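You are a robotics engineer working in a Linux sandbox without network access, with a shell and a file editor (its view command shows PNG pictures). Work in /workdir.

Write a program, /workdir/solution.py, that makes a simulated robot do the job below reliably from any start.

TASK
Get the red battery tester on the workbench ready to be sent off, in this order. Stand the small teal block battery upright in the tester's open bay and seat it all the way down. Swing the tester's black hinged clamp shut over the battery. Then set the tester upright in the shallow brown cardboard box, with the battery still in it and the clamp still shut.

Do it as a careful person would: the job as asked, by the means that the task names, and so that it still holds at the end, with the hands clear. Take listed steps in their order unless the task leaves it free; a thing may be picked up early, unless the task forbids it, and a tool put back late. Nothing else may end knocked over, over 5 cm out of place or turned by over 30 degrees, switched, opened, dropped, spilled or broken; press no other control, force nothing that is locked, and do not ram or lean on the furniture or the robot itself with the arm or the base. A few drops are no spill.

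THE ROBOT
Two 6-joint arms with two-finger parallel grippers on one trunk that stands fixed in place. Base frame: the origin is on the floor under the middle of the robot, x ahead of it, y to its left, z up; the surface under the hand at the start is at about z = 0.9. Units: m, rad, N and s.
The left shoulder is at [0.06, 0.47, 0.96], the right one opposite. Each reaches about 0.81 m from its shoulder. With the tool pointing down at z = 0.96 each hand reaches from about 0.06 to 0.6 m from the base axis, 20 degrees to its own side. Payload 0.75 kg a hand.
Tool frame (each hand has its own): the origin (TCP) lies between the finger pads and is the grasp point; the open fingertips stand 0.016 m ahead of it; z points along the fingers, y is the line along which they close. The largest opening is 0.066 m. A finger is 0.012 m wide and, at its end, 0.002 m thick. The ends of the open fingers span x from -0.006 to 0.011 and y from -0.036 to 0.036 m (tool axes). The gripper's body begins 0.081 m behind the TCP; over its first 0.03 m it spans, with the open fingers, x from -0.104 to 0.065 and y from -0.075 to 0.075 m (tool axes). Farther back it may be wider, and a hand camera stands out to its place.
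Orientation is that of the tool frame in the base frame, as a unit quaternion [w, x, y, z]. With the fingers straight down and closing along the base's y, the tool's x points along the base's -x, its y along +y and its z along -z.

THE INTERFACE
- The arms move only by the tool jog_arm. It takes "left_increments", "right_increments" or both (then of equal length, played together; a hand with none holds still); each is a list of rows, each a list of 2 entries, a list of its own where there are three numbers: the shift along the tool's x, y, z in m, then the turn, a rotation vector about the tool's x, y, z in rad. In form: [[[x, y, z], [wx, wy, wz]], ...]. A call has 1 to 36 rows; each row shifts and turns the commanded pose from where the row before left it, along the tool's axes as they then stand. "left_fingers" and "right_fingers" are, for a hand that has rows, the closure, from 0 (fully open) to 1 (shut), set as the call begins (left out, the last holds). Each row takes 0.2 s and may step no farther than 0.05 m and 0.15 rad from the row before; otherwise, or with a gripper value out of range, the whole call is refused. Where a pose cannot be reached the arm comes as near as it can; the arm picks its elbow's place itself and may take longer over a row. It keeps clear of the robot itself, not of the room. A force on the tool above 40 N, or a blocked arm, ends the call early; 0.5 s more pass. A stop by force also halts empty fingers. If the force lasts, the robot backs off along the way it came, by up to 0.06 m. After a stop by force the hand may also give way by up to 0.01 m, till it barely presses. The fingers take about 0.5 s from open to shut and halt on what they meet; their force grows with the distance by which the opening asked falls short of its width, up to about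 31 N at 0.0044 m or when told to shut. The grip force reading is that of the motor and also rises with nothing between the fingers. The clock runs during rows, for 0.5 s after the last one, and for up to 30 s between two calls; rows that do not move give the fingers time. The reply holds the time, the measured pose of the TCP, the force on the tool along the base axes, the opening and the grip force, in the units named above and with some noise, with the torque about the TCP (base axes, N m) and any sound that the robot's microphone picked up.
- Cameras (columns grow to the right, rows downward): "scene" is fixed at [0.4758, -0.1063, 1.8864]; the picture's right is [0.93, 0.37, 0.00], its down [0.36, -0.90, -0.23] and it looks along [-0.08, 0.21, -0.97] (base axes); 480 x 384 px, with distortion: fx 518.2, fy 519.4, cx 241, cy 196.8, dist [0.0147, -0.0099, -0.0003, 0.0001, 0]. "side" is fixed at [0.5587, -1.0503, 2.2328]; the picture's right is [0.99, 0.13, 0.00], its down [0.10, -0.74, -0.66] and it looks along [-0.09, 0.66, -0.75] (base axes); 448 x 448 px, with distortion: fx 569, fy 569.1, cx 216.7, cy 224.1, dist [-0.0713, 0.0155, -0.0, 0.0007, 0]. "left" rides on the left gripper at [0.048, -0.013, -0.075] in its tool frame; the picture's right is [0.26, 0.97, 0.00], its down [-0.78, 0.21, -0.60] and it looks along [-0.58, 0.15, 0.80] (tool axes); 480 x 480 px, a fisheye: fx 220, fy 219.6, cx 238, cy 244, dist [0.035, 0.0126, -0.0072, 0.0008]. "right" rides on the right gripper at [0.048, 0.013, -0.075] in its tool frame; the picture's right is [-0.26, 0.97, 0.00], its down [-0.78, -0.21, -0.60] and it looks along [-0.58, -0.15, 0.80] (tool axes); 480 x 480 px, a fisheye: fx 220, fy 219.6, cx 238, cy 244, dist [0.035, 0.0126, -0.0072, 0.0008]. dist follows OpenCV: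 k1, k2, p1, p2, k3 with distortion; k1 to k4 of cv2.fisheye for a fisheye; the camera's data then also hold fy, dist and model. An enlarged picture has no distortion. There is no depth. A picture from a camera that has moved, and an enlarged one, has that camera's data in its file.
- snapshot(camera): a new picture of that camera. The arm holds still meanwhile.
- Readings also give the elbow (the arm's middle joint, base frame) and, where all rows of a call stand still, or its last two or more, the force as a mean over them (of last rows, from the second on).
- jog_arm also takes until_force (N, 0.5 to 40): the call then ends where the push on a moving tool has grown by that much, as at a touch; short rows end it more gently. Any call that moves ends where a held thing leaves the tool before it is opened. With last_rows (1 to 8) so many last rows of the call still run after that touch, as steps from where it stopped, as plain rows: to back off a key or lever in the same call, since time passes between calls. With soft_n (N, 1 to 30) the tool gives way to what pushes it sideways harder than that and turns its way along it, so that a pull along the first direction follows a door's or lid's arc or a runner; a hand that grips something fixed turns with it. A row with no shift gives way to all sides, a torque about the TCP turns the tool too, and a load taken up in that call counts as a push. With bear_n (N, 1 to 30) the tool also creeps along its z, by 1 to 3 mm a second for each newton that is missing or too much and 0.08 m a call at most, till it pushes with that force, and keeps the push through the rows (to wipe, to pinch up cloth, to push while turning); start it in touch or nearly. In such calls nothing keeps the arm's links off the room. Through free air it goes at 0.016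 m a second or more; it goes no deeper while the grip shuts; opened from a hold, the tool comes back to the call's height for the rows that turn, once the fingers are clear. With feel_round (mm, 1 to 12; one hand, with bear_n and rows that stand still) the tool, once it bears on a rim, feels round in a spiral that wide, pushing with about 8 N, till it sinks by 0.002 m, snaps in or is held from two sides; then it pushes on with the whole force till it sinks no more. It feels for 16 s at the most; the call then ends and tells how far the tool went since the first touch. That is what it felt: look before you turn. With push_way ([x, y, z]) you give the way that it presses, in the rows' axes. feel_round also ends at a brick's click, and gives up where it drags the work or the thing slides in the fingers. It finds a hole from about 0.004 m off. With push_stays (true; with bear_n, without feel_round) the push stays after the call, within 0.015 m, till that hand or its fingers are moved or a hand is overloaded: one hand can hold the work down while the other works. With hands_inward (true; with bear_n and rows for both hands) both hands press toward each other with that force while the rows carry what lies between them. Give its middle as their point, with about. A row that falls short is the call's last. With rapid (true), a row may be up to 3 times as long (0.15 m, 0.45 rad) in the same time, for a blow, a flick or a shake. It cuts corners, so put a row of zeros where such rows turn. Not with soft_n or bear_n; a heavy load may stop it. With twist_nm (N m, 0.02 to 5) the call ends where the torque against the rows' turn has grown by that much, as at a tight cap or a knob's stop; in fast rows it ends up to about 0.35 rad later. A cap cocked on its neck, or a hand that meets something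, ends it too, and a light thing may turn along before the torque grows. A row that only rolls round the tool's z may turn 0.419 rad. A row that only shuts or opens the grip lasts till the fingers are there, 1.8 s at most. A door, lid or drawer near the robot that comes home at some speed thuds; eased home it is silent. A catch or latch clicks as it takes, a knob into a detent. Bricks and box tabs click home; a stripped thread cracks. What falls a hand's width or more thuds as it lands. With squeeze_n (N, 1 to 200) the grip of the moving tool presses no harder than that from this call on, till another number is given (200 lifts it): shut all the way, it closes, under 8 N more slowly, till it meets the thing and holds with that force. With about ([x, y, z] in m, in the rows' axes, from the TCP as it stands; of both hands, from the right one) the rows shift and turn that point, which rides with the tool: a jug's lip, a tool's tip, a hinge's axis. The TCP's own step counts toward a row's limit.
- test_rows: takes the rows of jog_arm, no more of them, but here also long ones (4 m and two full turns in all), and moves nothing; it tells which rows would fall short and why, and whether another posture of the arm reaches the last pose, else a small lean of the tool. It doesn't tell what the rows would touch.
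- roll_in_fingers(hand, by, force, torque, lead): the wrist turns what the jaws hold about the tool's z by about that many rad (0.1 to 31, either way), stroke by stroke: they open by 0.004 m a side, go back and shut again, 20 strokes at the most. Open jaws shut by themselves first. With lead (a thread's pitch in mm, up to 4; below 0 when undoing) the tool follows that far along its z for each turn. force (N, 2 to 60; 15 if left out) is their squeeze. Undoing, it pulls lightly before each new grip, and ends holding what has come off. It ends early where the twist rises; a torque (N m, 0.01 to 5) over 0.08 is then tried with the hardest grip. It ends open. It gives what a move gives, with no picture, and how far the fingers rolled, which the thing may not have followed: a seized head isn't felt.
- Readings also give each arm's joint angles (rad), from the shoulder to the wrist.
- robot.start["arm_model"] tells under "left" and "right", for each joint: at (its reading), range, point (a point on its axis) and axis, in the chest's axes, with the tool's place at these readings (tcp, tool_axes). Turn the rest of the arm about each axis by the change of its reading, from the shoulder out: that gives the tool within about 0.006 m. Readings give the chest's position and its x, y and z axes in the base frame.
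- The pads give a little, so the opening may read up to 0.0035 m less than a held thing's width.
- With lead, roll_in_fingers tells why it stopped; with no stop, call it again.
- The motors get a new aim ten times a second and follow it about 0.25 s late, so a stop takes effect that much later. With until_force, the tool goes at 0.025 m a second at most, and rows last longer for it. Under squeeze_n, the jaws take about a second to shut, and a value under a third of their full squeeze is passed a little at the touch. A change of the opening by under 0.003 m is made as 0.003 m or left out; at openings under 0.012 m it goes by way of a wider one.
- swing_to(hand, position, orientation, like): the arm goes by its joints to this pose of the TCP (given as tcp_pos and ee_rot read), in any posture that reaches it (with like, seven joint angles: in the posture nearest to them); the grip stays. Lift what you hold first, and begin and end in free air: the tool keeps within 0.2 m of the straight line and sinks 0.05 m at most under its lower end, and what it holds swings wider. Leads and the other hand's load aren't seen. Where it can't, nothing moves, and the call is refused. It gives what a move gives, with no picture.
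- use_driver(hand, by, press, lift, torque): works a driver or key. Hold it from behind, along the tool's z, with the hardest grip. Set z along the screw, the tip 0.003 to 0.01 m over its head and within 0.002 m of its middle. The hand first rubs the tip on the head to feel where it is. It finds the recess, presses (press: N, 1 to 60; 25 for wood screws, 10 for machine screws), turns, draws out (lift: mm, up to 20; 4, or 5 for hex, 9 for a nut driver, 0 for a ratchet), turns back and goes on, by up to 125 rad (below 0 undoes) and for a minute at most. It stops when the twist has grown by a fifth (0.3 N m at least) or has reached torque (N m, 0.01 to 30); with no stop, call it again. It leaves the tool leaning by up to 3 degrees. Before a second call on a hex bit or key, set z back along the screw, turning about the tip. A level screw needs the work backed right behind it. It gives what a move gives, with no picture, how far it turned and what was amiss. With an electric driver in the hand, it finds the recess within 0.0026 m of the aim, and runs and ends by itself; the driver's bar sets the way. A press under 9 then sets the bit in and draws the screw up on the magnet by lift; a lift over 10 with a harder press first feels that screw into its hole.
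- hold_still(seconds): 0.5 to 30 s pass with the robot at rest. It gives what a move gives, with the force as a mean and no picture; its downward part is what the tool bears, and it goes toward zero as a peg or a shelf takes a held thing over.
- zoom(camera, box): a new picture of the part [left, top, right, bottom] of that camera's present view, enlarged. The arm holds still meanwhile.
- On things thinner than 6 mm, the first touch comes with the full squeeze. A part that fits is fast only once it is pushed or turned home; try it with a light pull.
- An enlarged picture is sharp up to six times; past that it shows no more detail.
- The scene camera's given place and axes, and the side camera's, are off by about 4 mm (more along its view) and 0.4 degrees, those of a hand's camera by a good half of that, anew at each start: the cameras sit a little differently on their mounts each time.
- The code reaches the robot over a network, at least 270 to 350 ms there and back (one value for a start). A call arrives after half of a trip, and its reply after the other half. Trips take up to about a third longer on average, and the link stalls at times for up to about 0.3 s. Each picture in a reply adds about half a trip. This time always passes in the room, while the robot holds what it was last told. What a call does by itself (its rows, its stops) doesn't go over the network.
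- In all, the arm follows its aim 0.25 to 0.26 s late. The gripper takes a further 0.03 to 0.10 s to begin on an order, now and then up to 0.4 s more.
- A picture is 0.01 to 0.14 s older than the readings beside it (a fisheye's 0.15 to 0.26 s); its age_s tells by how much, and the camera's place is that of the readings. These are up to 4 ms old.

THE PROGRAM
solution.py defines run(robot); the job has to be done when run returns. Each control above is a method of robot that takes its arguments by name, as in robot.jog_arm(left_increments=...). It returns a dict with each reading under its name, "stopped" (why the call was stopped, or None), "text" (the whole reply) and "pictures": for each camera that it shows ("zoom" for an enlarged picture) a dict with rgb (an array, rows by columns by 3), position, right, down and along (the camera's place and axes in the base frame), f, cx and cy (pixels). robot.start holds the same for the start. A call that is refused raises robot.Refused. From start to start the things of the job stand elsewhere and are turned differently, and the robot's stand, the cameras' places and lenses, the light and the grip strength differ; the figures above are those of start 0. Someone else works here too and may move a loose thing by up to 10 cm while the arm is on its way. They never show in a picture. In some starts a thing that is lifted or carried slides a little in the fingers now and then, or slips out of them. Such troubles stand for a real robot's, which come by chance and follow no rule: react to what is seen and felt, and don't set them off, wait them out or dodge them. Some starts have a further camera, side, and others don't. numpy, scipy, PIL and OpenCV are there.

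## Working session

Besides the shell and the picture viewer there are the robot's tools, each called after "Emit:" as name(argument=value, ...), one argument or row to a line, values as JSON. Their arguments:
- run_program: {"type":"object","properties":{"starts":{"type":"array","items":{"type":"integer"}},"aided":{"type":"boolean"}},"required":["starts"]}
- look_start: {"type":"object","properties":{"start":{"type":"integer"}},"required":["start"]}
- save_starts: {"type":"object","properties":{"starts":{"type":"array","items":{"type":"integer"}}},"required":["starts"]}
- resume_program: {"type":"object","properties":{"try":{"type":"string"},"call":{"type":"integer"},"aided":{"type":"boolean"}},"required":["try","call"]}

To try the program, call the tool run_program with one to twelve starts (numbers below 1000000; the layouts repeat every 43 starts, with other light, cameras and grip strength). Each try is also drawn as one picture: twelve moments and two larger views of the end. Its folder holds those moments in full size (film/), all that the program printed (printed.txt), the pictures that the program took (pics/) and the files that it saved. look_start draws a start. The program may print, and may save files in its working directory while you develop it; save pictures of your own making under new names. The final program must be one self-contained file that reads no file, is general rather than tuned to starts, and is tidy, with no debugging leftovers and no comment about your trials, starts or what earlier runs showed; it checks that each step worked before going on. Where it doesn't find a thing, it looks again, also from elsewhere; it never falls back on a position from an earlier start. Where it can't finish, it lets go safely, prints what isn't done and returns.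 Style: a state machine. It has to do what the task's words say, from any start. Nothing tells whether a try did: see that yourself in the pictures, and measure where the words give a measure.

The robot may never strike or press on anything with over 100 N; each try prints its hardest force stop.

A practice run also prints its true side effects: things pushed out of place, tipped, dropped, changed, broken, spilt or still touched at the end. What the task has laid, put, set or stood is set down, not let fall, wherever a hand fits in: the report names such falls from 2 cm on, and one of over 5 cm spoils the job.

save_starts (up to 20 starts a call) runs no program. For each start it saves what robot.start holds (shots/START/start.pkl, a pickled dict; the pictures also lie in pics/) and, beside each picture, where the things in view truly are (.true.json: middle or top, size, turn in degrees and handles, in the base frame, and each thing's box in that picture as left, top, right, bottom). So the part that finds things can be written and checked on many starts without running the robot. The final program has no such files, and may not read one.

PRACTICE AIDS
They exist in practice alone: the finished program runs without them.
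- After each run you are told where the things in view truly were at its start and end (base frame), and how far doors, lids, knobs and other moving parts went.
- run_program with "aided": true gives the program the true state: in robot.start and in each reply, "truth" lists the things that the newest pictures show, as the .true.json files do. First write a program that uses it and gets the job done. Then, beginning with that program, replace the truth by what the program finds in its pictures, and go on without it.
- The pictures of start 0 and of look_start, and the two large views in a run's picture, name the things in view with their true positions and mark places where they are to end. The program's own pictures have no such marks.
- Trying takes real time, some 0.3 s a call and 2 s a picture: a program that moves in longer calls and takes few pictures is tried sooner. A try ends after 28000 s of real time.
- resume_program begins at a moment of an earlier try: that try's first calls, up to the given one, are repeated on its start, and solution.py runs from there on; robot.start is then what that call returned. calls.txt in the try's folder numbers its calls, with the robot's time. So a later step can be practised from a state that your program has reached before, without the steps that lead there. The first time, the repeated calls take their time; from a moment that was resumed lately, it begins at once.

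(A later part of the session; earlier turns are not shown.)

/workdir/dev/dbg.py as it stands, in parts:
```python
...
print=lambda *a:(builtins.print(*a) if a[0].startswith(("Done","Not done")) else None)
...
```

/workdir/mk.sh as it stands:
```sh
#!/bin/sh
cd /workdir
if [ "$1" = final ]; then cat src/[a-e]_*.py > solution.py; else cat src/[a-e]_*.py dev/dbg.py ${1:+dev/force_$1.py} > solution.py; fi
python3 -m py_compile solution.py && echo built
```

```bash
cd /workdir; sed -n 1250,1680p solution.py
```

```text
            take = battery_grip(heading * DEG, tilt, depth * MM)
            ways.append(insertion_way(take.poses[-1], take.width, cost + ((tilt - 25 * DEG) / (20 * DEG)) ** 2))
            ways[-1].take = take
    return ways


def clamp_pushes():
    """Ways to lay the inside of one open finger behind the clamp and draw it along its arc."""
    ways = []
    for side, skew, tilt in itertools.product((1, -1), np.arange(-40, 41, 20) * DEG, np.arange(15, 61, 15) * DEG):
        axes = tool_axes(np.arctan2(np.sin(skew), side * np.cos(skew)), tilt)
        pad = TIP + [0, side * WIDEST / 2, -12 * MM]
        lead = 4 * MM + 9 * MM * abs(np.tan(skew))
        spots = [apply(clamp_frame(angle * DEG), [0, -50 * MM, 0]) + [0, lead + extra * MM, 0]
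                 for angle, extra in ((115, 20), (115, 0), (100, 0), (85, 0), (70, 0), (55, 0), (42, 0))]
        poses = [pose(axes, spot - axes @ pad) for spot in spots]
        way = Way([backed(poses[0], 0.05)] + poses + [backed(poses[-1], 0.05)], WIDEST,
                  (skew / (35 * DEG)) ** 2 + (tilt / (40 * DEG) - 1) ** 2 + (tilt > 50 * DEG))
        if (Way(way.poses[:2], WIDEST, 0).gap(HERE, tester_solids(HERE, CLAMP_OPEN)) > 5 * MM
                and way.gap(HERE, tester_solids(HERE, 0.0)) > 8 * MM):
            ways.append(way)
    return ways


def clamp_pulls(clamp):
    """Ways to pinch the clamp's tab where it stands at this angle and draw it open.

    The fingers pass a little above the tab's arc and at last turn with it, so as not to drag the tester along.
    """
    ways, pad = [], TIP - 7 * MM * UP
    spots = [apply(clamp_frame(angle), [0, -55 * MM, -MM]) + rise * MM * UP
             for angle, rise in zip(np.linspace(clamp, CLAMP_OPEN, 8), (0, 2, 4, 6, 8, 8, 7, 5))]
    for (side, tilt), turn in itertools.product(((1, 0), (1, 15), (1, 30), (1, 45), (-1, 0), (-1, 10)), (0, 20, 40)):
        tilts = tilt - side * turn * np.clip(np.linspace(-0.75, 1, 8), 0, 1)
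        turned = [tool_axes(side * 90 * DEG, angle * DEG) for angle in tilts]
        poses = [pose(axes, spot - axes @ pad) for axes, spot in zip(turned, spots)]
        ways.append(Way([backed(poses[0], 0.05), backed(poses[0], 0.022), *poses, backed(poses[-1], 0.03)], 44 * MM,
                        (tilt / 30 - 1) ** 2 + (40 - turn) / 15))
    return ways


# ---------------------------------------------------------------- planning

class Scene:
    """What is known of the things on the bench."""

    def __init__(self):
        self.tester = self.battery = self.box = None
        self.clamp, self.loaded = CLAMP_OPEN, False
        self.others = []

    @property
    def shut(self):
        return self.clamp < 9 * DEG

    @property
    def barred(self):
        """Whether the clamp stands in the battery's way."""
        return not self.loaded and self.clamp < 85 * DEG

    def in_box(self, points, margin=0.0):
        return self.box is not None and (abs(apply(inverse(self.box), points)[..., :2]) < BOX[1, :2] - margin).all()

    def floor_under(self, T):
        return BENCH + BOX_FLOOR * self.in_box(T[:3, 3])

    def floors_near(self, T):
        """The heights above the bench at which the battery may rest about here."""
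        spot = (inverse(self.tester) @ T)[:2, 3]
        tops = [self.tester[2, 3] + part[1, 2] for part in (CASE, COLLAR)
                if (abs(spot - part.mean(0)[:2]) < np.ptp(part, axis=0)[:2] / 2 + 0.025).all()]
        return np.array([self.floor_under(T)] + tops) - BENCH

    @property
    def battery_on_tester(self):
        return not self.loaded and apply(self.battery, BATTERY.mean(0))[2] > self.tester[2, 3] + CASE[1, 2]

    def shape(self, name, T=HERE):
        if name == "battery":
            return [(T, BATTERY)]
        return tester_solids(T, self.clamp) + [(T, BATTERY + SEAT)] * self.loaded

    def solids(self, *leave_out):
        solids = self.others + ([] if self.box is None else box_solids(self.box))
        for name, T in (("tester", self.tester), ("battery", None if self.loaded else self.battery)):
            if T is not None and name not in leave_out:
                solids = solids + self.shape(name, T)
        return solids


class Planner:
    """Chooses among the ways by what the arm reaches and what stands about."""

    def __init__(self, hand, scene):
        self.hand, self.scene = hand, scene
        self.least_gap, self.least_room = 6 * MM, 9 * MM
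        self.insertions, self.pushes = insertions(), clamp_pushes()
        self.shut_grips = tester_grips(0.0)
        self.battery_grips = [battery_grip(heading * DEG, tilt * DEG)
                              for heading in (0, 90, 180, 270) for tilt in range(-130, 131, 10)]
        self.open_views = views(np.array([15, 20, 45]) * MM, 0.145,
                                lambda heading, tilt: 1 - np.sin(heading) + (tilt / 0.5 - 1) ** 2)
        self.shut_views = views(np.array([15, 10, 45]) * MM, 0.145,
                                lambda heading, tilt: 3 * np.sin(heading) ** 2 + (tilt / 0.3 - 2) ** 2)
        self.battery_views = views(np.zeros(3), 0.12, lambda heading, tilt: (wrap(heading) / 1.5) ** 2 + tilt)
        self.top_views = views(np.zeros(3), 0.06, lambda heading, tilt: wrap(heading) ** 2 + tilt)
        self.box_views = views(np.zeros(3), 0.36, lambda heading, tilt: wrap(heading) ** 2 + (tilt / 0.6 - 1) ** 2)

    def pose_costs(self, poses):
        """The cost of tool poses by the arm's reach and by how low the gripper's body comes."""
        lowest = (poses[..., 2, :3] @ GRIPPER_CORNERS.T).min(-1) + poses[..., 2, 3] - BENCH
        awkward = (poses[..., 2, 2] > -np.cos(62 * DEG)) | (abs(poses[..., 2, 1]) > 0.3)
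        return (shortfall_cost(self.hand.room(poses), 30 * MM, self.least_room)
                + shortfall_cost(lowest, 35 * MM, 10 * MM) + 2 * HOPELESS * awkward)

    def gap_cost(self, way, frame, solids):
        return shortfall_cost(way.gap(frame, solids), 24 * MM, self.least_gap)

    def costs(self, ways, frames):
        """For each frame and way, its cost without regard to what stands about."""
        poses = np.reshape(frames, (-1, 1, 1, 4, 4)) @ np.array([way.poses for way in ways])
        return self.pose_costs(poses).max(-1) + [way.cost for way in ways]

    def full_costs(self, ways, frame, solids):
        return self.costs(ways, frame)[0] + [self.gap_cost(way, frame, solids) for way in ways]

    def best(self, ways, frame, solids, extra=0.0):
        """The cheapest way, with its cost."""
        costs = self.costs(ways, frame)[0] + extra
        choice, least = None, np.inf
        for index in np.argsort(costs):
            if costs[index] >= least:
                break
            cost = costs[index] + self.gap_cost(ways[index], frame, solids)
            if cost < least:
                choice, least = ways[index], cost
        return choice, least

    def facing(self, point):
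        """A frame at the point with its x pointing away from the shoulder."""
        return pose(rot_z(self.hand.reach.bearing(point)), point)

    def over_box(self, place):
        """Where the tester waits over its place: a little nearer, since the raised arm reaches less far."""
        return shifted(place, CARRY * UP - 0.035 * self.facing(place[:3, 3])[:3, 0])

    def resting_place(self, way):
        """The best place in the box for the tester when it is held in this way, with its cost."""
        box, yaws = self.scene.box, np.arange(0, 360, 10) * DEG
        spots, costs = [], []
        for yaw, margins in itertools.product(yaws, itertools.product((0.016, 0.025, 0.04, 0.06), repeat=2)):
            room = BOX[1, :2] - BOX_WALL - abs(rot_z(yaw)[:2, :2]) @ CASE[1, :2] - margins
            T = flat_pose(0, 0, yaw, BOX_FLOOR)
            spots += [shifted(T, [*(room * signs), 0]) for signs in itertools.product((-1, 1), repeat=2)]
            costs += [sum((max(0.04 - margin, 0) / 0.018) ** 2 for margin in margins)] * 4
        spots = box @ np.array(spots)
        raised = np.array([way.poses[0], way.poses[-1], shifted(way.poses[-1], CARRY * UP)])
        costs = costs + self.pose_costs(spots[:, None] @ raised).max(-1)
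        choice, least, solids = None, np.inf, box_solids(box) + self.scene.others
        for index in np.argsort(costs)[:100]:
            if costs[index] >= least:
                break
            cost = costs[index] + self.gap_cost(way, spots[index], solids)
            if cost < least:
                choice, least = spots[index], cost
        return choice, least

    def shifting_grips(self):
        return tester_grips(self.scene.clamp) + ([] if self.scene.loaded else wall_grips(self.scene.clamp))

    def boxing_costs(self):
        """The lift over the box's wall is worth turning the tester for the surer grip, once its clamp is shut."""
        risk = 20 if self.scene.shut else 2.5
        return np.array([self.resting_place(way)[1] + risk * (not way.deep) for way in self.shut_grips])

    def taking_costs(self):
        return self.full_costs([way.take for way in self.insertions], self.scene.battery, self.scene.solids("battery"))

    def tester_steps(self):
        """For each step still to be done on the tester, its ways and what each of them entails elsewhere."""
        if self.scene.barred:
            return [(clamp_pulls(self.scene.clamp), 0.0)]
        steps = [(self.shut_grips, self.boxing_costs())]
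        if not self.scene.shut:
            steps.append((self.pushes, 0.0))
        if not self.scene.loaded:
            steps.append((self.insertions, np.minimum(self.taking_costs(), 4.0)))
        return steps

    def battery_steps(self):
        inserting = self.full_costs(self.insertions, self.scene.tester, self.scene.solids("tester", "battery"))
        return [([way.take for way in self.insertions], inserting - inserting.min())]

    def raising_steps(self):
        """A lying battery is stood up with a grip that suits it both lying and standing."""
        spots = [self.facing(self.scene.battery[:3, 3] * [1, 1, 0] + BENCH * UP) @ pose(rot_z(yaw))
                 for yaw in np.arange(0, 360, 15) * DEG]
        return [(self.battery_grips, self.costs(self.battery_grips, spots).min(0))]

    def outlook(self, name, steps, place):
        """The cost of these steps when the thing stands at this place, and of getting at the battery then."""
        scene = self.scene
        cost = sum(self.best(ways, place, scene.solids(name), extra)[1] for ways, extra in steps)
        if name == "tester" and not scene.loaded:
            solids = scene.solids("tester", "battery") + scene.shape(name, place)
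            cost += self.best(self.battery_grips, scene.battery, solids)[1]
        return cost

    def shift(self, name, grips, steps, rest, limit):
        """The best way to put a thing elsewhere on the bench before these steps: grip and place, or None."""
        now, solids = getattr(self.scene, name), self.scene.solids(name)
        taking = self.full_costs(grips, now, solids)
        grips, taking = [way for way, cost in zip(grips, taking) if cost < HOPELESS], taking[taking < HOPELESS]
        places = np.array([flat_pose(now[0, 3] + dx, now[1, 3] + dy, yaw) @ rest
                           for yaw in np.arange(0, 360, 15) * DEG
                           for dx, dy in itertools.product(np.arange(-6, 7) * 0.03, repeat=2)])
        points = skin_of(self.scene.shape(name))
        places = places[on_bench(*places[:, :2, 3].T, 0.11) & (self.hand.reach.distance(places[:, :3, 3]) < 0.62)]
        places = places[np.array([not self.scene.in_box(T[:3, 3]) for T in places], bool)]
        costs = shortfall_cost(clearance(places, points, solids), 35 * MM, 12 * MM)
        places, costs = places[costs < HOPELESS], costs[costs < HOPELESS]
        if not grips or not len(places):
            return None
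        turns = np.arccos(np.clip((np.trace(now[:3, :3].T @ places[:, :3, :3], 0, 1, 2) - 1) / 2, -1, 1))
        costs += np.linalg.norm(places[:, :3, 3] - now[:3, 3], axis=1) / 0.15 + (turns / 2) ** 2
        putting = (self.costs(grips, places) + taking).min(1)
        rough = costs + np.where(putting < HOPELESS, putting, np.inf)
        rough += sum((self.costs(ways, places) + extra).min(1) for ways, extra in steps)
        choice, held = None, np.array([way.poses[-1] for way in grips])
        for index in np.argsort(rough)[:60]:
            if rough[index] >= limit:
                break
            rolls = self.hand.reach.joints(np.array([now, places[index]])[:, None] @ held)[0][..., 5]
            grip, own = self.best(grips, places[index], solids, taking + 6 * (np.ptp(rolls, axis=0) > np.pi))
            cost = own + costs[index] + self.outlook(name, steps, places[index])
            if cost < limit and name == "tester":
                cost += (2 if grip.deep else 10) * self.is_blocked(grip, now, places[index], points, solids)
            if own < HOPELESS and cost < limit:
                choice, limit = (grip, places[index]), cost
        return choice

    def drag(self, steps):
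        """If neither these steps nor a grip can reach the tester, the best hold and pull to draw it nearer."""
        scene, grips = self.scene, self.shifting_grips()
        now, solids = scene.tester, scene.solids("tester")
        if self.best(grips, now, solids)[1] < HOPELESS or self.outlook("tester", steps, now) < HOPELESS:
            return None
        pinches, points = tester_pinches(scene.clamp, scene.loaded), skin_of(scene.shape("tester"))
        pinching, free = self.full_costs(pinches, now, solids), clearance(now, points, solids)[0]
        choice, least = None, HOPELESS
        for aside, length in itertools.product(np.arange(-75, 76, 15) * DEG, (0.04, 0.06, 0.08)):
            pull = -length * rot_z(self.hand.reach.bearing(now[:3, 3]) + aside)[:, 0]
            pinch, cost = self.best(pinches, shifted(now, pull), solids, pinching)
            places = [shifted(T, share * pull) for share in (1, 0.5) for T in (now, now @ pinch.turn)]
            cost += shortfall_cost(clearance(places, points, solids).min(), 35 * MM, min(free, 5 * MM))
            cost += np.mean([self.best(grips, T, solids)[1] for T in places[:2]]) / 2 + length / 0.04 + aside ** 2
            if cost < least:
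                choice, least = (pinch, pull), cost
        return choice

    def is_blocked(self, grip, start, end, points, solids):
        """Whether a thing with these points would have to be lifted over something between two places."""
        tool = self.hand.reach.path(*(shifted(T @ grip.poses[-1], LIFT * UP) for T in (start, end)), 0.02, 0.25)
        points = np.vstack([apply(inverse(grip.poses[-1]), points), gripper_points(grip.width)])
        return clearance(tool, points, solids).min() < 10 * MM

    def retreat(self):
        """A pose a little back and up from the hand's, as far as the arm reaches."""
        start = self.hand.pose
        ends = np.array([shifted(backed(start, back), rise * UP) for back, rise in
                         ((0.05, 0.01), (0.035, 0.02), (0.035, 0.005), (0.02, 0.02), (0.0, 0.03), (0.0, 0.0))])
        return ends[np.argmax(np.minimum(self.hand.room(ends), 8 * MM))]

    def route_options(self, start, goal, points):
        """Straight on, up and over, and round the side."""
        reach = self.hand.reach

        def over(T, height, pull=0.0):
            rise = max(BENCH + height - apply(T, points)[:, 2].min(), 0)
            return shifted(T, rise * UP - min(pull, rise) * rot_z(reach.bearing(T[:3, 3]))[:, 0])

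        yield [goal]
        for height, pull in itertools.product((LIFT, 0.03, 0.05, CARRY + 0.005, 0.13, 0.175), (0, 0.03, 0.08)):
            yield [over(start, height, pull), over(goal, height, pull), goal]
        for height, pull in itertools.product((0.11, 0.175), (0, 0.05)):
            yield [backed(start, 0.05), over(backed(start, 0.05), height, pull), over(goal, height, pull), goal]
        for height in (LIFT, 0.03, 0.06, CARRY + 0.005):
            between = reach.path(over(start, height), over(goal, height), 0.01, 0.05)
            for way, distance in itertools.product(np.arange(8) * np.pi / 4, (0.06, 0.13)):
                aside = over(shifted(between[len(between) // 2], distance * rot_z(way)[:, 0]), height)
                yield [over(start, height), aside, over(goal, height), goal]

    def route(self, goal, points, solids, height_cost=0.0):
        """Poses through which the hand, with these points riding on it, gets to the goal most safely."""
        start, choice, least = self.hand.pose, None, HOPELESS
        for vias in self.route_options(start, goal, points):
            poses = [start]
            for T in vias:
                poses += self.hand.reach.path(poses[-1], T, 0.015, 0.12)
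            poses = np.array(poses)
            along = np.r_[0, np.cumsum(np.linalg.norm(np.diff(poses[:, :3, 3], axis=0), axis=1))]
            rooms = self.hand.room(poses)
            at_ends = min(rooms[0], rooms[-1])
            cost = 4 * shortfall_cost(rooms, min(at_ends, 25 * MM), min(at_ends, 4 * MM) - MM).max()
            cost += along[-1] / 0.2 + height_cost * (poses[:, 2, 3].max() - max(start[2, 3], goal[2, 3]))
            if cost < least:
                gaps = clearance(poses, points, solids)
                wanted = np.minimum(25 * MM, np.minimum(gaps[0] + 0.4 * along, gaps[-1] + 0.4 * (along[-1] - along)))
                cost += 4 * shortfall_cost(gaps, wanted, np.minimum(wanted - 8 * MM, 3 * MM)).max()
            if cost < least:
                choice, least = vias, cost
        if choice is None:
            raise Trouble("no clear way for the hand")
        return choice


# ---------------------------------------------------------------- the job

LIGHT_GRIP, FULL_GRIP = 4, 200


class State(enum.Enum):
    CLEAR_RIGHT_ARM = enum.auto()
    SURVEY = enum.auto()
    INSPECT = enum.auto()
    DECIDE = enum.auto()
    DRAG = enum.auto()
    SHIFT = enum.auto()
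    OPEN_CLAMP = enum.auto()
    TAKE_BATTERY = enum.auto()
    SEAT_BATTERY = enum.auto()
    SHUT_CLAMP = enum.auto()
    TAKE_TESTER = enum.auto()
    BOX_TESTER = enum.auto()
    LET_GO = enum.auto()
    WITHDRAW = enum.auto()
    END = enum.auto()


class Load:
    """The thing in the fingers: how it was gripped, where it stood and its pose between the pads."""

    def __init__(self, name, way, origin, tool):
        self.name, self.way, self.origin, self.tries = name, way, origin, 0
        held, planned = inverse(tool) @ origin, inverse(way.poses[-1])
        self.held = pose(rot(np.cross(held[:3, :3] @ planned[1, :3], EYE[1]))) @ held
        self.held[1, 3] = planned[1, 3]
        self.first = self.held.copy()

    @property
    def slide(self):
        """How far a corner of it has moved between the pads since it was gripped."""
        points = corners(BATTERY if self.name == "battery" else CASE)
        return np.linalg.norm(apply(self.held, points) - apply(self.first, points), axis=1).max()

    @property
    def stance(self):
        """Its pose between the pads once it stands; a tester that hangs askew turns back as it is set down."""
        if self.name == "battery":
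            return self.held
        axes = self.first[:3, :3]
        return pose(axes, TIP - axes @ apply(inverse(self.held), TIP))


class Job:
    """The state machine. Each state is the method of its name and returns the next state."""

    MOST_TROUBLES = 12
    MOST_SHIFTS = 6

    def __init__(self, robot):
        self.robot, self.hand, self.scene = robot, Hand(robot), Scene()
        self.planner = Planner(self.hand, self.scene)
        self.previous = self.overview = self.load = self.plan = self.boxed = None
        self.troubles, self.shifts = [], 0

    def run(self):
        state = State.CLEAR_RIGHT_ARM
        while state is not State.END:
            try:
                self.previous, state = state, getattr(self, state.name.lower())()
            except Exception as trouble:
                self.troubles.append(str(trouble))
                print(f"{state.name}: {trouble}")
                hopeless = state is State.WITHDRAW or len(self.troubles) > self.MOST_TROUBLES + 4
                state = State.END if hopeless else State.LET_GO
        print("Not done: " + "; ".join(self.left_to_do()) if self.left_to_do() else "Done.")

    def left_to_do(self):
        steps = (("seating the battery in the bay", self.scene.loaded), ("shutting the clamp", self.scene.shut),
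                 ("setting the tester in the box", self.boxed))
        return [step for step, done in steps if not done]

    # ------------------------------------------------------------ states

    def clear_right_arm(self):
        """The left hand does the work, so the right one waits in front of its own shoulder."""
        spot = self.hand.reach.shoulder * [1, -1, 1] + [0.23, 0, 0.21]
        if np.linalg.norm(spot - self.robot.start["right_tcp_pos"]) > 0.08:
            self.robot.swing_to(hand="right", position=spot.tolist(), orientation=[0, 0, 1, 0],
                                like=list(self.robot.start["right_joint angles"]))
        return State.SURVEY

    def survey(self):
        """Finds the tester, the box, the battery and whatever else stands about."""
        hand, scene = self.hand, self.scene
        wide = []
        for turn in (1.3, 0.5):
            self.travel(self.lookout(len(self.troubles), turn), WIDEST)
            wide.append(hand.look())
        fixed = [self.snapshot(camera) for camera in ("scene", "side") if camera in self.robot.start["pictures"]]
        fits = [search_tester(picture, scene.clamp, scene.loaded) for picture in fixed + wide]
        fit = max(filter(None, fits), key=lambda found: found.share * min(found.count, 120), default=None)
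        if fit is None or fit.share < 0.4:
            raise Trouble("the tester was not found")
        scene.tester, scene.battery = self.upright(fit.pose), None
        hand.calibration.begin_stay()
        self.face_tester()
        fit = self.inspect_here()
        if fits[0] is not None and fits[0].share > 0.7 and gap_between(fits[0].pose, scene.tester)[0] < 0.03:
            self.note_tester(fit, fits[0].pose)
        wide = [*map(hand.update_place, wide), hand.look()]
        self.face(self.planner.box_views, self.planner.facing(search_box(fixed[0], wide)[0][:3, 3]))
        wide.append(hand.look())
        self.overview = fixed[0]
        scene.box, score = search_box(self.overview, wide)
        if score < 0.2:
            raise Trouble("the box was not found")
        scene.tester = self.upright(scene.tester)
        if not scene.loaded:
            self.find_battery(battery_spots(fixed[:1] + wide))
```

```bash
cd /workdir; sed -n 1680,2140p solution.py
```

```text
            self.find_battery(battery_spots(fixed[:1] + wide))
            wide.append(hand.look())
        self.find_others(fixed[:1] + wide)
        self.note_boxed()
        return State.DECIDE

    def inspect(self):
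        """Looks at the tester to check that the last step has had its effect."""
        scene = self.scene
        self.face_tester()
        self.inspect_here()
        self.note_boxed()
        if not scene.loaded and scene.battery is None:
            raise Trouble("the battery is not seated in the bay")
        if self.previous is State.OPEN_CLAMP and scene.barred:
            raise Trouble("the clamp has not opened")
        if self.previous is State.SHUT_CLAMP and not scene.shut:
            raise Trouble("the clamp has not shut")
        if self.previous is State.BOX_TESTER and not self.boxed:
            raise Trouble("the tester is not in the box")
        return State.DECIDE

    def decide(self):
        """Chooses the next step, and first turns or shifts a thing that stands awkwardly for the arm."""
        scene, planner = self.scene, self.planner
        if not self.left_to_do():
            return State.WITHDRAW
        if not scene.battery_on_tester:
            steps = planner.tester_steps()
            self.plan = self.shifts < self.MOST_SHIFTS and planner.drag(steps)
            if self.plan:
                return State.DRAG
            if self.plan_shift("tester", planner.shifting_grips(), steps):
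                return State.SHIFT
        if scene.barred:
            return State.OPEN_CLAMP
        if scene.loaded:
            return State.TAKE_TESTER if scene.shut else State.SHUT_CLAMP
        if lean_of(scene.battery) > 45 * DEG:
            on_its_head = lean_of(scene.battery) > 135 * DEG
            lying = BATTERY_RESTS[1] if on_its_head else levelled(pose(scene.battery[:3, :3]), 0.0)
            if self.plan_shift("battery", planner.battery_grips, planner.raising_steps(), lying):
                return State.SHIFT
        if self.plan_shift("battery", planner.battery_grips, planner.battery_steps()):
            return State.SHIFT
        return State.TAKE_BATTERY

    def drag(self):
        """Slides a tester that stands too far off to be lifted nearer to the arm."""
        hand, (pinch, pull) = self.hand, self.plan
        self.shifts += 1
        self.reach_round("tester", pinch)
        hand.squeeze(LIGHT_GRIP)
        hand.move(shifted(hand.pose, pull), step=4 * MM)
        self.release(pinch.opening)
        return State.SURVEY

    def shift(self):
        name, grip, place = self.plan
        self.take(name, grip)
        self.put(place)
        self.shifts += 1
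        if name == "tester":
            return State.INSPECT
        self.find_battery([place[:2, 3]])
        return State.DECIDE

    def open_clamp(self):
        """Opens a clamp that has been knocked shut over the empty bay."""
        hand, scene = self.hand, self.scene
        way = self.choose(clamp_pulls(scene.clamp), scene.tester, scene.solids("tester"))
        self.reach_round("tester", way)
        hand.squeeze(LIGHT_GRIP)
        hand.move(*(scene.tester @ way.poses[3:-1]), step=6 * MM)
        scene.clamp = CLAMP_OPEN
        self.release(way.opening)
        return State.INSPECT

    def take_battery(self):
        self.plan = self.choose(self.planner.insertions, self.scene.tester, self.scene.solids("tester", "battery"),
                                self.planner.taking_costs())
        self.take("battery", self.plan.take)
        return State.SEAT_BATTERY

    def seat_battery(self):
        """Steers the battery over the bay by what the hand's camera shows of both, and lowers it home."""
        hand, scene, load = self.hand, self.scene, self.load

        def way():
            return insertion_way(inverse(load.held), load.way.width)

        def steer(height, within):
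            for _ in range(4):
                target = shifted(scene.tester @ way().poses[2], height * UP)
                if hand.is_at(target, within, 5 * MM):
                    return True
                hand.settle(target, within, 3, 5 * MM)
                self.see_both(0.015)
            return hand.is_at(shifted(scene.tester @ way().poses[2], height * UP), 2 * within, 7 * MM)

        self.glance_at_tester()
        self.carry(scene.tester @ way().poses[0] @ load.held)
        self.see_both(0.03)
        for _ in range(3):
            if steer(30 * MM, 3 * MM) and steer(20 * MM, 1.5 * MM):
                if self.lower(scene.tester @ way().poses[2]) < 7 * MM:
                    self.release(way().opening)
                    scene.battery, scene.loaded = None, True
                    return State.INSPECT
                hand.move(shifted(hand.pose, 0.016 * UP), step=0.01)
                self.see_both(0.015)
        raise Trouble("the battery does not go down into the bay")

    def shut_clamp(self):
        hand, scene = self.hand, self.scene
        way = self.choose(self.planner.pushes, scene.tester, scene.solids("tester"))
        self.travel(scene.tester @ way.poses[0], way.opening)
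        self.see_tester(0.03)
        hand.settle(scene.tester @ way.poses[1], 2.5 * MM)
        for part in (way.poses[2:4], way.poses[4:6], way.poses[6:-1]):
            hand.move(*(scene.tester @ part), step=5 * MM)
        hand.move(shifted(scene.tester @ way.poses[-1], 0.015 * UP))
        scene.clamp, self.shifts = 0.0, 0
        return State.INSPECT

    def take_tester(self):
        self.take("tester", self.choose(self.planner.shut_grips, self.scene.tester, self.scene.solids("tester"),
                                        self.planner.boxing_costs()))
        if self.load.slide > 8 * MM:
            raise Trouble("the tester has slid in the fingers")
        return State.BOX_TESTER

    def box_tester(self):
        """Carries the tester over the box, makes sure that the box is still there and sets it down."""
        for _ in range(4):
            place, cost = self.planner.resting_place(self.load.way)
            if cost >= HOPELESS:
                raise Trouble("no place in the box is within reach")
            self.carry(self.planner.over_box(place))
            if not self.box_has_moved():
                self.see_load()
                self.put(place)
                return State.INSPECT
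        raise Trouble("the box is not seen at rest")

    def let_go(self):
        """After trouble: sets down what is still held, right there if there is room or else where it came from."""
        hand, scene, load = self.hand, self.scene, self.load
        if load is not None and self.holding():
            load.tries += 1
            below = self.upright(hand.pose @ load.stance)
            room = clearance(below, skin_of(scene.shape(load.name)), scene.solids(load.name))[0]
            if load.tries < 3 and (load.name == "battery" or room < 6 * MM or not on_bench(*below[:2, 3], 0.08)):
                hand.move(shifted(hand.pose, 0.015 * UP), step=0.01)
                self.put(load.origin)
            elif load.tries < 4:
                self.lower(below @ inverse(load.stance))
        if hand.squeezing:
            self.release(load.way.opening if load else hand.opening + 0.02)
        else:
            self.draw_back()
        return State.SURVEY if len(self.troubles) < self.MOST_TROUBLES else State.WITHDRAW

    def withdraw(self):
        self.travel(self.lookout(), WIDEST)
        return State.END

    # ------------------------------------------------------------ choosing

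    def choose(self, ways, frame, solids, extra=0.0):
        way, cost = self.planner.best(ways, frame, solids, extra + self.whim(ways))
        if cost >= HOPELESS:
            raise Trouble("no way to do the step from here")
        return way

    def whim(self, ways):
        """Small costs that change with each trouble, so that a step is not tried the same way again."""
        count = len(self.troubles)
        return np.random.default_rng(count).random(len(ways)) * min(count, 3)

    def plan_shift(self, name, grips, steps, rest=HERE):
        """Plans a shift if it eases these steps; where nothing can be done, the margins are narrowed once."""
        planner = self.planner
        cost = planner.outlook(name, steps, getattr(self.scene, name))
        found = self.shifts < self.MOST_SHIFTS and cost > 6 and planner.shift(name, grips, steps, rest, cost - 3)
        if found:
            self.plan = (name, *found)
        elif cost >= HOPELESS and planner.least_gap:
            planner.least_gap, planner.least_room = 0.0, 5 * MM
            raise Trouble(f"the {name} is hard to get at")
        return bool(found)

    def lookout(self, number=0, turn=0.5):
        """One of a few poses high over the bench's front edge, with the camera turned so far to the left."""
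        bearing = (-0.85, -0.6, -1.05)[number % 3]
        return pose(tool_axes(bearing + turn, 0.2), self.hand.reach.shoulder + rot_z(bearing) @ [0.37, 0, 0.22])

    # ------------------------------------------------------------ seeing

    def snapshot(self, camera):
        return Picture(self.robot.snapshot(camera=camera)["pictures"][camera])

    def upright(self, T):
        return flat_pose(*T[:2, 3], yaw_of(T), self.scene.floor_under(T))

    def face(self, ways, frame):
        way = self.planner.best(ways, frame, self.scene.solids(), self.whim(ways))[0]
        self.travel(frame @ way.poses[0], WIDEST)

    def see_tester(self, may_move, picture=None, clamp_known=True):
        """Measures the standing tester with the hand's camera, and the hand's lean by it."""
        scene = self.scene
        picture = picture or self.hand.look(skin_of(scene.shape("tester", scene.tester)))
        state = (scene.clamp if clamp_known else None, scene.loaded)
        fit = refit_tester(picture, scene.tester, *state)
        if fit.share < 0.6:
            fit = max(filter(None, (fit, search_tester(picture, *state))), key=lambda found: found.share)
        if not clamp_known and fit.count:
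            fit = self.see_clamp(fit)
        if fit.share < 0.5 or fit.count < 50 or lean_of(fit.pose) > 10 * DEG:
            raise Trouble("the tester is not seen standing where it was")
        distance, angle = gap_between(self.upright(fit.pose), scene.tester)
        if distance > 0.022 or angle > 6 * DEG:
            self.hand.calibration.begin_stay()
        self.note_tester(fit)
        if distance > may_move or angle > may_move / 0.1:
            raise Trouble("the tester has moved")
        return fit

    def glance_at_tester(self):
        """Checks from afar, before the hand sets out, that the tester has not been moved."""
        scene = self.scene
        for look in (functools.partial(self.snapshot, "scene"), self.hand.look):
            fit = search_tester(look(), scene.clamp, scene.loaded)
            if fit is not None and fit.share > 0.6 and fit.count > 80:
                if gap_between(self.upright(fit.pose), scene.tester)[0] > 0.035:
                    raise Trouble("the tester has been moved")
                return

    def note_tester(self, fit, anchor=None):
        hand = self.hand
        hand.calibration.note(hand.reading, hand.mount @ fit.seen, self.scene.floor_under(fit.pose), anchor)
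        hand.update_place(fit.picture)
        self.scene.tester = self.upright(fit.pose)

    def see_clamp(self, fit):
        """Measures the clamp's angle, and the tester better with the clamp's help."""
        scene = self.scene
        for _ in range(2):
            angle, black = clamp_angle(fit.picture, fit.seen)
            rest = 0.0 if angle < 15 * DEG else CLAMP_OPEN if angle > 108 * DEG else angle
            fit = fit_tester(fit.picture, fit.pose, rest, scene.loaded)
        if black < 0.45:
            raise Trouble("the clamp is not seen well")
        scene.clamp = rest if abs(angle - rest) < 10 * DEG else angle
        return fit

    def face_tester(self):
        self.face(self.planner.shut_views if self.scene.shut else self.planner.open_views, self.scene.tester)

    def inspect_here(self):
        """Measures the clamp's angle and whether the battery stands on the floor of the bay."""
        scene = self.scene
        sweep = [apply(clamp_frame(angle), corners(CLAMP_TAB)) for angle in (0, 1, CLAMP_OPEN)]
        picture = self.hand.look(apply(scene.tester, np.vstack([corners(CASE)] + sweep)))
        fit = self.see_tester(0.06, picture, clamp_known=False)
        points = battery_showing(inverse(fit.seen)[:3, 3], scene.clamp)
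        if len(points) > 15:
            teal = picture.sample(picture.teal.astype(float), picture.project(apply(fit.seen, points)))
            scene.loaded = bool(teal.mean() > 0.15)
        if scene.loaded and scene.shut:
            scene.loaded = not battery_sticks_out(picture, fit.seen)
        elif scene.loaded:
            close = self.hand.look(apply(scene.tester, corners(grown(BATTERY, 12 * MM) + SEAT)))
            scene.loaded = battery_is_seated(close, inverse(close.place) @ scene.tester, scene.clamp)
        return fit

    def find_others(self, pictures):
        """Finds what else stands about; what crowds the work is also looked at from above."""
        scene = self.scene
        scene.others = []
        known = scene.solids()
        scene.others = find_obstacles(pictures, known, scene.box)
        work = [T for T in (scene.tester, scene.battery) if T is not None]
        near = [solid for solid in scene.others if clearance(work, np.zeros((1, 3)), [solid], 0.2).min() < 0.13]
        if near:
            T, cuboid = max(near, key=lambda solid: np.prod(solid[1][1]))
            self.face(self.planner.top_views, self.planner.facing(T[:3, 3] + cuboid[1] * UP))
            scene.others = find_obstacles(pictures + [self.hand.look()], known, scene.box)

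    def box_has_moved(self):
        """Looks at the box again, and notes a new place for it unless the survey's picture shows it there too."""
        box, score = search_box(self.snapshot("scene"), last=self.scene.box)
        gaps = [gap_between(box, T) for T in (self.scene.box, search_box(self.overview, last=box)[0])]
        moved = score > 0.15 and all(distance > 0.03 or angle > 6 * DEG for distance, angle in gaps)
        if moved:
            self.scene.box = box
        return moved

    def note_boxed(self):
        self.boxed = self.scene.in_box(apply(self.scene.tester, corners(CASE)), -3 * MM)

    def find_battery(self, spots):
        """Looks closely at these places until the battery is found and its plus side told."""
        scene = self.scene
        for spot in list(spots)[:3]:
            scene.battery = flat_pose(*spot, 0)
            frame = self.planner.facing(np.array([*spot, BENCH + 0.02]))
            sightings = []
            for turn in (0, 1, -1):
                self.face(self.planner.battery_views, frame @ pose(rot_z(turn)))
                picture = self.hand.look(apply(frame, corners(block(-40, 40, -40, 40, -20, 30))))
                fit = search_battery(picture, spot, scene.floors_near(frame))
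                if fit.worth < 0.7:
                    break
                found, lead = marked_way_round(fit)
                sightings.append((lead + 3 * fit.worth, self.at_rest(found)))
                scene.battery = max(sightings, key=lambda sighting: sighting[0])[1]
                if lead > 0.4:
                    break
            if sightings:
                return
        scene.battery = None
        raise Trouble("the battery was not found")

    def at_rest(self, T):
        """The pose in which the battery rests flat on what is under it, unless it plainly doesn't."""
        flat = min((levelled(T, BENCH + floor) for floor in self.scene.floors_near(T)),
                   key=lambda rest: gap_between(rest, T)[0])
        distance, angle = gap_between(flat, T)
        return flat if distance < 0.018 and angle < 16 * DEG else T

    def see_battery(self, may_move):
        """Measures the resting battery with the hand's camera, and the hand's height by it."""
        hand, scene = self.hand, self.scene
        picture = hand.look(apply(scene.battery, corners(grown(BATTERY, 10 * MM))))
        nudges = sorted(itertools.product((0, -12, 12), (0, -12, 12), [0]), key=np.linalg.norm)
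        fit = best_fit((fit_battery(picture, shifted(scene.battery, np.array(nudge) * MM)) for nudge in nudges), 0.9)
        if fit.worth < 0.65 or gap_between(fit.pose, scene.battery)[0] > may_move:
            raise Trouble("the battery is not seen where it was")
        scene.battery = self.at_rest(fit.pose)
        hand.calibration.rise += (apply(scene.battery, BATTERY.mean(0)) - apply(fit.pose, BATTERY.mean(0)))[2]

    def see_load(self):
        """Measures how the thing sits in the fingers."""
        hand, scene, load = self.hand, self.scene, self.load
        if not self.holding() or abs(hand.opening - load.way.width) > 5 * MM:
            raise Trouble(f"the {load.name} has slipped out of the fingers")
        guess = hand.pose @ load.held
        if load.name == "tester":
            pictures = (hand.look(apply(guess, corners(grown(CASE, margin)))) for margin in (0.0, 0.025))
            fit = best_fit((fit_tester(picture, T, scene.clamp, scene.loaded)
                            for picture in pictures for T in slides(guess, hand.pose)), 0.72)
        else:
            picture = hand.look(apply(guess, corners(grown(BATTERY, 5 * MM))))
            fit = fit_held_battery(picture, guess, hand.pose)
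        if fit.worth < (0.3 if load.name == "tester" else 0.62):
            raise Trouble(f"the {load.name} does not sit right in the fingers")
        load.held = inverse(hand.pose) @ fit.pose

    def see_both(self, may_move):
        """Measures the held battery and the tester from the same place."""
        self.see_load()
        picture = self.hand.look(apply(self.scene.tester, corners(CASE)))
        picture.cover(apply(inverse(self.hand.mount) @ self.load.held, corners(grown(BATTERY, 2 * MM))))
        self.see_tester(may_move, picture)

    # ------------------------------------------------------------ moving

    def holding(self):
        return self.hand.opening > 2 * MM and self.hand.reply["left_finger_force"] > 8

    def travel(self, goal, opening):
        """Takes the empty hand to the goal."""
        points = gripper_points(round(max(self.hand.opening, opening), 3))
        self.hand.move(*self.planner.route(goal, points, self.scene.solids() + [BENCH_TOP]), opening=opening)

    def carry(self, place, looks=2):
        """Takes the load to the place; once raised it is looked at, and the way chosen anew if it has slid."""
        hand, load = self.hand, self.load
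        goal = place @ inverse(load.stance)
        skin = skin_of(self.scene.shape(load.name, load.held))
        points = np.vstack([gripper_points(round(hand.opening, 3)), skin])
        bench = shifted(BENCH_TOP[0], -12 * MM * UP), BENCH_TOP[1]
        for T in self.planner.route(goal, points, self.scene.solids(load.name) + [bench], 25 if load.way.deep else 120):
            rise = T[2, 3] - hand.pose[2, 3]
            if gap_between(hand.pose, T)[0] > 4 * MM:
                hand.move(T, step=0.02)
                hand.settle(shifted(T, max(hand.pose[2, 3] - T[2, 3], 0) * UP), 3 * MM, 2)
            if looks and rise > 0.035:
                held = load.held
                self.see_load()
                if abs(apply(load.held @ inverse(held), skin) - skin).max() > 6 * MM:
                    self.carry(place, looks - 1)
                    return

    def reach_round(self, name, way):
        """Steers the open fingers by sight through the first three poses of the way."""
        hand, scene = self.hand, self.scene
        see = self.see_tester if name == "tester" else self.see_battery
        self.glance_at_tester()
        self.travel(getattr(scene, name) @ way.poses[0], way.opening)
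        for T, may_move in zip(way.poses[1:], (0.03, 0.01)):
            see(may_move)
            arrived = hand.settle(getattr(scene, name) @ T)
        if not arrived:
            raise Trouble(f"the fingers did not get round the {name}")

    def take(self, name, way):
        """Grips the thing and lifts it a little."""
        hand = self.hand
        self.reach_round(name, way)
        if way.on_collar:
            hand.move(shifted(hand.pose, -4 * MM * UP), step=3 * MM)
        hand.squeeze(FULL_GRIP)
        if name == "tester" and hand.opening > way.width + 5 * MM:
            hand.grip(way.opening)
            hand.settle(backed(hand.pose, 3.5 * MM), MM)
            hand.squeeze(FULL_GRIP)
        if name == "tester":
            hand.calibration.begin_stay()
        self.load = Load(name, way, getattr(self.scene, name), hand.pose)
        self.see_load()
        hand.settle(shifted(hand.pose, LIFT * UP), 2 * MM, 3)
        self.see_load()

    def put(self, place):
        """Carries the load over the place, sets it down and lets go."""
        load = self.load
        self.carry(shifted(place, LIFT * UP))
        with contextlib.suppress(Trouble):
            self.see_load()
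        if self.lower(place @ inverse(load.stance)) > 0.025:
            raise Trouble(f"something is under the {load.name}")
        setattr(self.scene, load.name, place)
        self.release(load.way.opening)

    def lower(self, target):
        """Lowers the hand towards the target in steps until the load bears; gives how far above it that was."""
        hand, stalls = self.hand, 0
        while True:
            before = hand.pose
            height = before[2, 3] - target[2, 3]
            if stalls > (height > 2 * MM) or height < -0.025:
                return height
            axes = target if height > 8 * MM and not stalls else before
            hand.move(pose(axes[:3, :3], [*target[:2, 3], before[2, 3] - 4 * MM]), step=3 * MM)
            stalls = stalls + 1 if before[2, 3] - hand.pose[2, 3] < MM else 0

    def release(self, opening):
        self.load = None
        self.hand.grip(opening)
        self.draw_back()

    def draw_back(self):
        if clearance(self.hand.pose, gripper_points(WIDEST), self.scene.solids() + [BENCH_TOP])[0] < 0.03:
            self.hand.move(self.planner.retreat(), step=0.01)


def run(robot):
    Job(robot).run()
```

```bash
cd /workdir; for f in src/*.py; do echo $f; head -c 60 $f | cat -A | head -3; tail -c 40 $f | cat -A; done; cat > /tmp/unused.py <<'E'
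import ast,re,collections
s=open('/workdir/solution.py').read()
t=ast.parse(s)
names=set()
for n in ast.walk(t):
    if isinstance(n,(ast.FunctionDef,ast.ClassDef)): names.add(n.name)
    if isinstance(n,ast.Name) and isinstance(n.ctx,ast.Store): names.add(n.id)
    if isinstance(n,ast.Attribute) and isinstance(n.ctx,ast.Store): names.add(n.attr)
    if isinstance(n,ast.arg): names.add(n.arg)
for k in sorted(names):
    if len(re.findall(r'\b'+re.escape(k)+r'\b',s))<2: print('once',k)
for f in ast.walk(t):
    if isinstance(f,ast.FunctionDef):
        st={n.id for n in ast.walk(f) if isinstance(n,ast.Name) and isinstance(n.ctx,ast.Store)}|{a.arg for a in f.args.args}
        ld={n.id for n in ast.walk(f) if isinstance(n,ast.Name) and isinstance(n.ctx,ast.Load)}
        u=st-ld-{'_','self'}
        if u: print(f.name,u)
E
python3 /tmp/unused.py
```

```text
src/a_geom.py
"""Seats the block battery in the tester, shuts the clamp ovFINGER_SECTIONS] for side in (-1, 1)])$
$
src/b_pic.py
$
# ---------------------------------------------------------1, -1, 0], corner])))$
    return solids$
src/c_arm.py
$
# ---------------------------------------------------------      return self.update_place(picture)$
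src/d_plan.py
$
$
# --------------------------------------------------------ay for the hand")$
        return choice$
src/e_job.py
$
$
# --------------------------------------------------------$
$
$
def run(robot):$
    Job(robot).run()$
once box_tester
once clear_right_arm
once decide
once inspect
once let_go
once open_clamp
once seat_battery
once shut_clamp
once take_battery
once take_tester
once withdraw
```

```bash
cd /workdir; (echo; cat src/c_arm.py) > /tmp/c.py && mv /tmp/c.py src/c_arm.py; ./mk.sh final; python3 - <<'E'
import re
s=open('/workdir/solution.py').read()
print(len(re.findall(r'\n\n\n\n',s)), [m.start() for m in re.finditer(r'[^\n]\n\n# -----',s)], max(map(len,s.split('\n'))))
E
grep -n "open(\|pickle\|import os\|truth" solution.py; cp solution.py dev/final_v2.py; md5sum solution.py
```

```text
built
0 [] 120
05249c7dd074975b0796734b069d4075  solution.py
```

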